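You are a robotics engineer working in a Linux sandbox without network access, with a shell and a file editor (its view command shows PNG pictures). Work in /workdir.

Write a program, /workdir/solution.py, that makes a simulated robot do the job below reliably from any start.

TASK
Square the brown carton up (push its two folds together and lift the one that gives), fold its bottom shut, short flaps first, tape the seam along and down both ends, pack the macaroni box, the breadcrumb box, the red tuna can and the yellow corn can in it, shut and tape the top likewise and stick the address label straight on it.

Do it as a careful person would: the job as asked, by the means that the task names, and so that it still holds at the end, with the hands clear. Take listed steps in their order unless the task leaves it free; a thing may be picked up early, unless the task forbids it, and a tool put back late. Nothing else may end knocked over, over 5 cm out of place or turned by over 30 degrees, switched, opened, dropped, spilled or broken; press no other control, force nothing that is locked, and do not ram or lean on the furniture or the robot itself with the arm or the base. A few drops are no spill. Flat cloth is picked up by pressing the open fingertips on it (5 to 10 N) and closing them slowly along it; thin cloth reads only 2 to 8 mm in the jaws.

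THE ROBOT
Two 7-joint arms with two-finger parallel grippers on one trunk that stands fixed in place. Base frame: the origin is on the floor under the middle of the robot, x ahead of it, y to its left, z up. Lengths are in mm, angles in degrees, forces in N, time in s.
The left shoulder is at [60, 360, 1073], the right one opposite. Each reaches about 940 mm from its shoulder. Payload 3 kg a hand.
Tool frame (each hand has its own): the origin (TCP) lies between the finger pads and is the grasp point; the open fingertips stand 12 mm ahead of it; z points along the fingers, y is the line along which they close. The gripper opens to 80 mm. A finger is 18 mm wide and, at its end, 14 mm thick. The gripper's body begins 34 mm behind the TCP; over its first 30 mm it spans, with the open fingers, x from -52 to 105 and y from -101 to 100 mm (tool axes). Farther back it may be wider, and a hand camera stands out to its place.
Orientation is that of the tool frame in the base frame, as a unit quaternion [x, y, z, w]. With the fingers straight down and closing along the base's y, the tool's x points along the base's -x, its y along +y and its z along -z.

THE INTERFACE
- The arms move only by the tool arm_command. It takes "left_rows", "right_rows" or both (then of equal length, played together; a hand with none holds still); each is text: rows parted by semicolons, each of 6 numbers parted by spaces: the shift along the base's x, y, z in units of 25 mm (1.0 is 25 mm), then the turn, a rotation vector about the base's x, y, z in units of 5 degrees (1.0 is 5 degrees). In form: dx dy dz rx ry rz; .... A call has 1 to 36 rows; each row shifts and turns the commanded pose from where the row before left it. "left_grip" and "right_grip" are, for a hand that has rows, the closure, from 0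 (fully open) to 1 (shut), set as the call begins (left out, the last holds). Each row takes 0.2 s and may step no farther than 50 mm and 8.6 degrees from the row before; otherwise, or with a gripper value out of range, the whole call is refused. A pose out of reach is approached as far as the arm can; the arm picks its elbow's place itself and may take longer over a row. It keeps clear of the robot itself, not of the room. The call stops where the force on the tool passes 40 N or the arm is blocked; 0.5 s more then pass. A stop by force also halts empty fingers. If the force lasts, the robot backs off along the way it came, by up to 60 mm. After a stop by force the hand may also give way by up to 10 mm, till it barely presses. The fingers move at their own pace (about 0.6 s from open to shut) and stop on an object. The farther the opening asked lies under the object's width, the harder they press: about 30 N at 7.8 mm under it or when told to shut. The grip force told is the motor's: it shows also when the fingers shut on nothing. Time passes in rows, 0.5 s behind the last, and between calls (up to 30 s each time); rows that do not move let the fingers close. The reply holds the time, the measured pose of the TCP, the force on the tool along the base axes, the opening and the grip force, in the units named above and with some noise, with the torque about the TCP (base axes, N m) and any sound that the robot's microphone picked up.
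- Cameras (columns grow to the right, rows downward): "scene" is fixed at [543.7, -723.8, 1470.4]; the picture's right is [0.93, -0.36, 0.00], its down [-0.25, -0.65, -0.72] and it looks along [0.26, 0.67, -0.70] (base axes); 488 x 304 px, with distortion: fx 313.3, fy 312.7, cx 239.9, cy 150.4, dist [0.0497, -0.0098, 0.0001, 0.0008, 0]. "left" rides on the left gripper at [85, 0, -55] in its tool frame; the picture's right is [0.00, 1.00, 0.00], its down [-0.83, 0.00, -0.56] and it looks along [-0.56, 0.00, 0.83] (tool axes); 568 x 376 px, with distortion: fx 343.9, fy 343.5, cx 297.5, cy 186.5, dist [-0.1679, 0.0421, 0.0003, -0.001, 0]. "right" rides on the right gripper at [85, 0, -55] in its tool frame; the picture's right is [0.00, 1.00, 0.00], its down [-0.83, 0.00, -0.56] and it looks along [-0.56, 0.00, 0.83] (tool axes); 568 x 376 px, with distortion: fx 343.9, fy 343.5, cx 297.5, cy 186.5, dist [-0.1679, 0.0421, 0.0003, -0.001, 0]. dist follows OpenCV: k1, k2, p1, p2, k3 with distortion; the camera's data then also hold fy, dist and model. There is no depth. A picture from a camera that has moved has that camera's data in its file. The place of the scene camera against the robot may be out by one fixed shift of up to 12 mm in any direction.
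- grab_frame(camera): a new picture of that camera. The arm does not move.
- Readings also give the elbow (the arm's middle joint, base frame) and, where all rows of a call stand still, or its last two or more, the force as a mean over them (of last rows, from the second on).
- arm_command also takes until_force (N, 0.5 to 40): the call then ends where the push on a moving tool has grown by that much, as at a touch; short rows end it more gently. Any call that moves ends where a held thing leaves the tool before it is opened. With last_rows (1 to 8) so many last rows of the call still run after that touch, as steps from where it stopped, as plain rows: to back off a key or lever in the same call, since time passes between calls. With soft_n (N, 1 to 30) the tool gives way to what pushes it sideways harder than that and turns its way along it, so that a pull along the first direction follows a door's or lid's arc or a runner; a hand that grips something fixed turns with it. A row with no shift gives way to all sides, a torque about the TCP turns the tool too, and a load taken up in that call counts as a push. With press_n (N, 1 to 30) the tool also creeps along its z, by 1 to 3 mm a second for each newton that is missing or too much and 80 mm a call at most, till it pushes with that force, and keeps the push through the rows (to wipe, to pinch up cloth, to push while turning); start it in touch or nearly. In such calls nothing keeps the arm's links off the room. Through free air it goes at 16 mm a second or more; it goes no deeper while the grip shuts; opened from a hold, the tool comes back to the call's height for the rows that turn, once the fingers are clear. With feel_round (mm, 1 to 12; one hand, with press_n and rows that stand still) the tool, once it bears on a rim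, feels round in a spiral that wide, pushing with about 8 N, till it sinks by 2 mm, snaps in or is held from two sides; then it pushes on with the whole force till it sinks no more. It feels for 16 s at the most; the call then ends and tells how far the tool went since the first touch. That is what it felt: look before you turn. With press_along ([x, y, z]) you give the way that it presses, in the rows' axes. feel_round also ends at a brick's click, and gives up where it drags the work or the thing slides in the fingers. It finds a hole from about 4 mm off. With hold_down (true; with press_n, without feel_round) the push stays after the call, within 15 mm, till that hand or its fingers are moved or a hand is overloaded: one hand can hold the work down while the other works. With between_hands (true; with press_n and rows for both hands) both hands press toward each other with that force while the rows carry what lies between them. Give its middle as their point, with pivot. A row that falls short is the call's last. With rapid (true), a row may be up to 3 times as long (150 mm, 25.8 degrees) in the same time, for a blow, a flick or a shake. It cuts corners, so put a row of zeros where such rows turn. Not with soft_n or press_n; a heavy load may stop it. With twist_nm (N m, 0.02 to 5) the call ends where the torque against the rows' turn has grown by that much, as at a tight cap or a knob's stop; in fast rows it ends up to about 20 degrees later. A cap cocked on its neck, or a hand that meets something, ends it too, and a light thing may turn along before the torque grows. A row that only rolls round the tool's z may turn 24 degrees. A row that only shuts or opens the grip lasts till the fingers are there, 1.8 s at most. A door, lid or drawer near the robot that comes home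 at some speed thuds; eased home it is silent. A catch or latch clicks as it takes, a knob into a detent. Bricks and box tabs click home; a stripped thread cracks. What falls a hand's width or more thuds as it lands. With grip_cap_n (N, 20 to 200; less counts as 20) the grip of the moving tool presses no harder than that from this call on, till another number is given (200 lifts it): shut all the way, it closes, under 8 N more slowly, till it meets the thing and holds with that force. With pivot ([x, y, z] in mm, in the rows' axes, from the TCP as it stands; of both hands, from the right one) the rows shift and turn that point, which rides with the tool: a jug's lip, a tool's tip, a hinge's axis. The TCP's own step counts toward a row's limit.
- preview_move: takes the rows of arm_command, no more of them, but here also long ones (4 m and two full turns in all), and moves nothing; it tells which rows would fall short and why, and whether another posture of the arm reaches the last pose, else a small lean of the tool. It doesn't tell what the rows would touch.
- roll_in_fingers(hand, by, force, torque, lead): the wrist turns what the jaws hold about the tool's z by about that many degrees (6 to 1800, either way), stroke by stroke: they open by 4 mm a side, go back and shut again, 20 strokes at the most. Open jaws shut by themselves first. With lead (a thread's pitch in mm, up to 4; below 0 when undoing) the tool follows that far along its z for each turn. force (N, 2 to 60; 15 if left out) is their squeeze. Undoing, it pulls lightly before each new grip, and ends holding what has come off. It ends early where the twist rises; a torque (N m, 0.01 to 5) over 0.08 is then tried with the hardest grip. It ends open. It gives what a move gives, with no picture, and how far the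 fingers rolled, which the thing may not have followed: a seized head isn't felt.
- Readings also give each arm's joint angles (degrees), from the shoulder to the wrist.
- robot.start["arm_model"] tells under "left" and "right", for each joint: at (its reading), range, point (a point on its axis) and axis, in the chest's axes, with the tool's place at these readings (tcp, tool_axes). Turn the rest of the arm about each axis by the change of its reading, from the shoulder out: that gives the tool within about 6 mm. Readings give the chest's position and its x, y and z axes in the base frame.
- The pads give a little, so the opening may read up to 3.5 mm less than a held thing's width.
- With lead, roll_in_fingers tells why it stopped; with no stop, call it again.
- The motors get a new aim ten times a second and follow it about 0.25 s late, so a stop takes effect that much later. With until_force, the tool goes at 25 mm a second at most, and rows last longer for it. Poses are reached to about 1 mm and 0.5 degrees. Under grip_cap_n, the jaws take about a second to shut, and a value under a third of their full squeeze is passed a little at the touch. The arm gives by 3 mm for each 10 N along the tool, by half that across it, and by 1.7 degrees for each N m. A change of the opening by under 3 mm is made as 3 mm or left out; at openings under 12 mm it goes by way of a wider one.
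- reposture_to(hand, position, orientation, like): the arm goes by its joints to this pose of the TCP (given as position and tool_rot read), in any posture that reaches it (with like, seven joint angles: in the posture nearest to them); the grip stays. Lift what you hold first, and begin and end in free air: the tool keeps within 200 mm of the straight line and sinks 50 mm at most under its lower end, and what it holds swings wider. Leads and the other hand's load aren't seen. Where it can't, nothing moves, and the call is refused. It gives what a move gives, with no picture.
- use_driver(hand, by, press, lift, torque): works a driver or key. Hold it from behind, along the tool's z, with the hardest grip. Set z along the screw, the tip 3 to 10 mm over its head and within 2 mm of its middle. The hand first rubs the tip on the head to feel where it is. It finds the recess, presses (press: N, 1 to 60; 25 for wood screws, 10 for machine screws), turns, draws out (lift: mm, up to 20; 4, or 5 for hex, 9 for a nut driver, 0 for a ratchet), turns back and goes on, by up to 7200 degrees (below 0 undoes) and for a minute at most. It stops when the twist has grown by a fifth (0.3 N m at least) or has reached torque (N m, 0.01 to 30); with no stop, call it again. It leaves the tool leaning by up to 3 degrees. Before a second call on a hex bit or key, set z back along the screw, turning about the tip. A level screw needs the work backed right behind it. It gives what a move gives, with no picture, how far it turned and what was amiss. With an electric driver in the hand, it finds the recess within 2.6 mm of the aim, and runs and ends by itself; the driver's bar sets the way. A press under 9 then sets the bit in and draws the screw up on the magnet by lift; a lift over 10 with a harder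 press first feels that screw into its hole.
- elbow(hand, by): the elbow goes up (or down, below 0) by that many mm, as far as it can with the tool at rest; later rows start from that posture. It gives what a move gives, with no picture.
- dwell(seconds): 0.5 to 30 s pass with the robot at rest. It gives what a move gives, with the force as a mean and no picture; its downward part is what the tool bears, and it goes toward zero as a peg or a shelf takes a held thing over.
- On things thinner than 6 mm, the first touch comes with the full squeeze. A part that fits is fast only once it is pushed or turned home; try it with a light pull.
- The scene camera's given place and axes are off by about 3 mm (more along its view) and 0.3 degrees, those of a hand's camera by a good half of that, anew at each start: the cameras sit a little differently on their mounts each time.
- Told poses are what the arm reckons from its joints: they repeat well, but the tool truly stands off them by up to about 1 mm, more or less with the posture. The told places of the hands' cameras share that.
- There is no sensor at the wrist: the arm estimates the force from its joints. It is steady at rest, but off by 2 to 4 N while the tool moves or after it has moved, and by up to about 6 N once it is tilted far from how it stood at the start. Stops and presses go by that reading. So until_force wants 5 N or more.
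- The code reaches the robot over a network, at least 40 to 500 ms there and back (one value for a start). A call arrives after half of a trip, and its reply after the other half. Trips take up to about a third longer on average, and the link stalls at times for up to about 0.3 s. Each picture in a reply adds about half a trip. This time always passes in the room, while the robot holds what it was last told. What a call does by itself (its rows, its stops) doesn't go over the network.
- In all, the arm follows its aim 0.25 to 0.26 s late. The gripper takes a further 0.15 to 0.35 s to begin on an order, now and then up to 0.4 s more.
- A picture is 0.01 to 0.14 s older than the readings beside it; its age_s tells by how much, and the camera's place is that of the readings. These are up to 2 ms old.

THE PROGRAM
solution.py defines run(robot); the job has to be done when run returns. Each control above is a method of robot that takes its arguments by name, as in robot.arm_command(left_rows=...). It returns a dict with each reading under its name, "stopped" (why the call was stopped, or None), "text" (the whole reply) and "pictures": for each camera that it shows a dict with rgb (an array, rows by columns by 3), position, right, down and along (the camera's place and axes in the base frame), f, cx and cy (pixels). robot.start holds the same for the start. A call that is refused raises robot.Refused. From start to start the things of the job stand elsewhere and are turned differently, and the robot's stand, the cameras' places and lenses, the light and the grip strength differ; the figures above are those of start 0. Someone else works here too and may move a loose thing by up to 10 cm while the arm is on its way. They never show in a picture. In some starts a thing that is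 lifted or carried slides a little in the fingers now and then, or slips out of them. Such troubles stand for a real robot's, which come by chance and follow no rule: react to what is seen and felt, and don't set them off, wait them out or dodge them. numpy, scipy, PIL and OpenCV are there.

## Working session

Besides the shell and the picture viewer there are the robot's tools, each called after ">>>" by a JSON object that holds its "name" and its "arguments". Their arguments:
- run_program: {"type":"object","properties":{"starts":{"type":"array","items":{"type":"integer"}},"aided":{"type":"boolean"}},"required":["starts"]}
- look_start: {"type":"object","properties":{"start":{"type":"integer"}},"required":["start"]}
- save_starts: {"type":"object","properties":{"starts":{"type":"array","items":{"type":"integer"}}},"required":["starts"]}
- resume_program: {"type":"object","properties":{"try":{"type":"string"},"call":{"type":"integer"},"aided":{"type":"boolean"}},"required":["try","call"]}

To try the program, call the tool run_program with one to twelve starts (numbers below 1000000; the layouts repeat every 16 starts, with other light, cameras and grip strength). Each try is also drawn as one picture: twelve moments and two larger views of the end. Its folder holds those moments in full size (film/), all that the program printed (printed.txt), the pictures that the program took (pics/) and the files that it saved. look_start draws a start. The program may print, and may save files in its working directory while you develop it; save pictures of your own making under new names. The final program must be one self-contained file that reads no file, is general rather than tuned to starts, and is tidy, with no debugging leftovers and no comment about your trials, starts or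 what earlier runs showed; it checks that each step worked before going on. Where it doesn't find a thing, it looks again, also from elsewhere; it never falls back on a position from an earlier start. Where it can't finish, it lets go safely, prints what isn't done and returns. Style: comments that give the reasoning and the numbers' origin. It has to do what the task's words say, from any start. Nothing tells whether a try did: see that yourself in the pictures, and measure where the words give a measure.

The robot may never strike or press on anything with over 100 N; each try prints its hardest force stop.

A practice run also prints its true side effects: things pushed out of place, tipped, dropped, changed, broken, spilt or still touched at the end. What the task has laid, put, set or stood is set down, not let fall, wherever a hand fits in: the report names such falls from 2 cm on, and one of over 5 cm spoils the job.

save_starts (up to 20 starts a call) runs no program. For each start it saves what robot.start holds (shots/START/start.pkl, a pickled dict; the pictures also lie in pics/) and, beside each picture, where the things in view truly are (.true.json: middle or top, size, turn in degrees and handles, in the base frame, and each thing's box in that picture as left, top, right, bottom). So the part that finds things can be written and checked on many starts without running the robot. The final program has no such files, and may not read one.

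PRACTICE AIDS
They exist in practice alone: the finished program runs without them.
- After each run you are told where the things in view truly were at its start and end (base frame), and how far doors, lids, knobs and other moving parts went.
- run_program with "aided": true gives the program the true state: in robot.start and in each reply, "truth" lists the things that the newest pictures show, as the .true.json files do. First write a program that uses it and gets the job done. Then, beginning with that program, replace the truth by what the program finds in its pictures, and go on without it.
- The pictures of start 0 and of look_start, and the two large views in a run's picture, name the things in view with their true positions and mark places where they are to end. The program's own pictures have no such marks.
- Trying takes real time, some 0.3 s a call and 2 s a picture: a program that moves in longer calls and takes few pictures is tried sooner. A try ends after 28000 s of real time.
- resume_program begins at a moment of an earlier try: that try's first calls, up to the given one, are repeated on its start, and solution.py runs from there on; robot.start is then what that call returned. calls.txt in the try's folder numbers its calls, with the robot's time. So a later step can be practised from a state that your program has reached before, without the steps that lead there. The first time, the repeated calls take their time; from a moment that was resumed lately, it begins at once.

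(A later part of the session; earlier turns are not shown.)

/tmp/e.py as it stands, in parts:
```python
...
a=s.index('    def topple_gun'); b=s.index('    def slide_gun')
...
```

View /tmp/far.png

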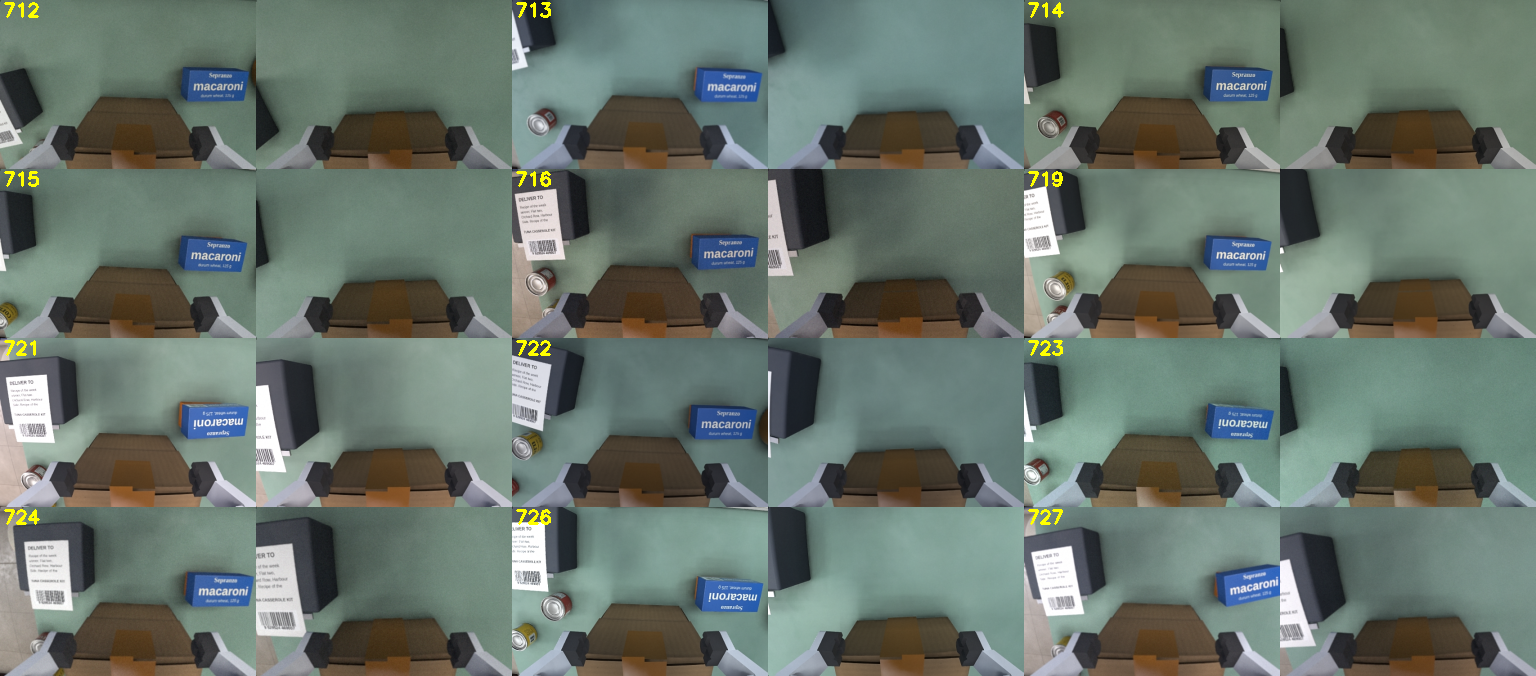

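```bash
cd /workdir && python3 - <<'E'
import ast,collections
s=open('solution.py').read(); t=ast.parse(s)
used=collections.Counter()
for n in ast.walk(t):
    if isinstance(n,ast.Name) and isinstance(n.ctx,ast.Load): used[n.id]+=1
    if isinstance(n,ast.Attribute) and isinstance(n.ctx,ast.Load): used[n.attr]+=1
defs=[n.name for n in ast.walk(t) if isinstance(n,(ast.FunctionDef,ast.ClassDef))]
for n in t.body:
    if isinstance(n,ast.Assign): defs+=[m.id for x in n.targets for m in ast.walk(x) if isinstance(m,ast.Name)]
    if isinstance(n,(ast.Import,ast.ImportFrom)): defs+=[a.asname or a.name for a in n.names]
print('unused:',[d for d in defs if not used[d] and not d.startswith('__')])
E
cmp solution.py /tmp/final_v6.py && echo same; ls runs/108_start712; wc -l solution.py
```

```text
unused: ['run']
same
calls.txt
film
film.png
pics
printed.txt
solution.py
1935 solution.py
```

```bash
cd /workdir && cmp solution.py runs/108_start727/solution.py && echo "identical to the file that ran"
```

```text
identical to the file that ran
```

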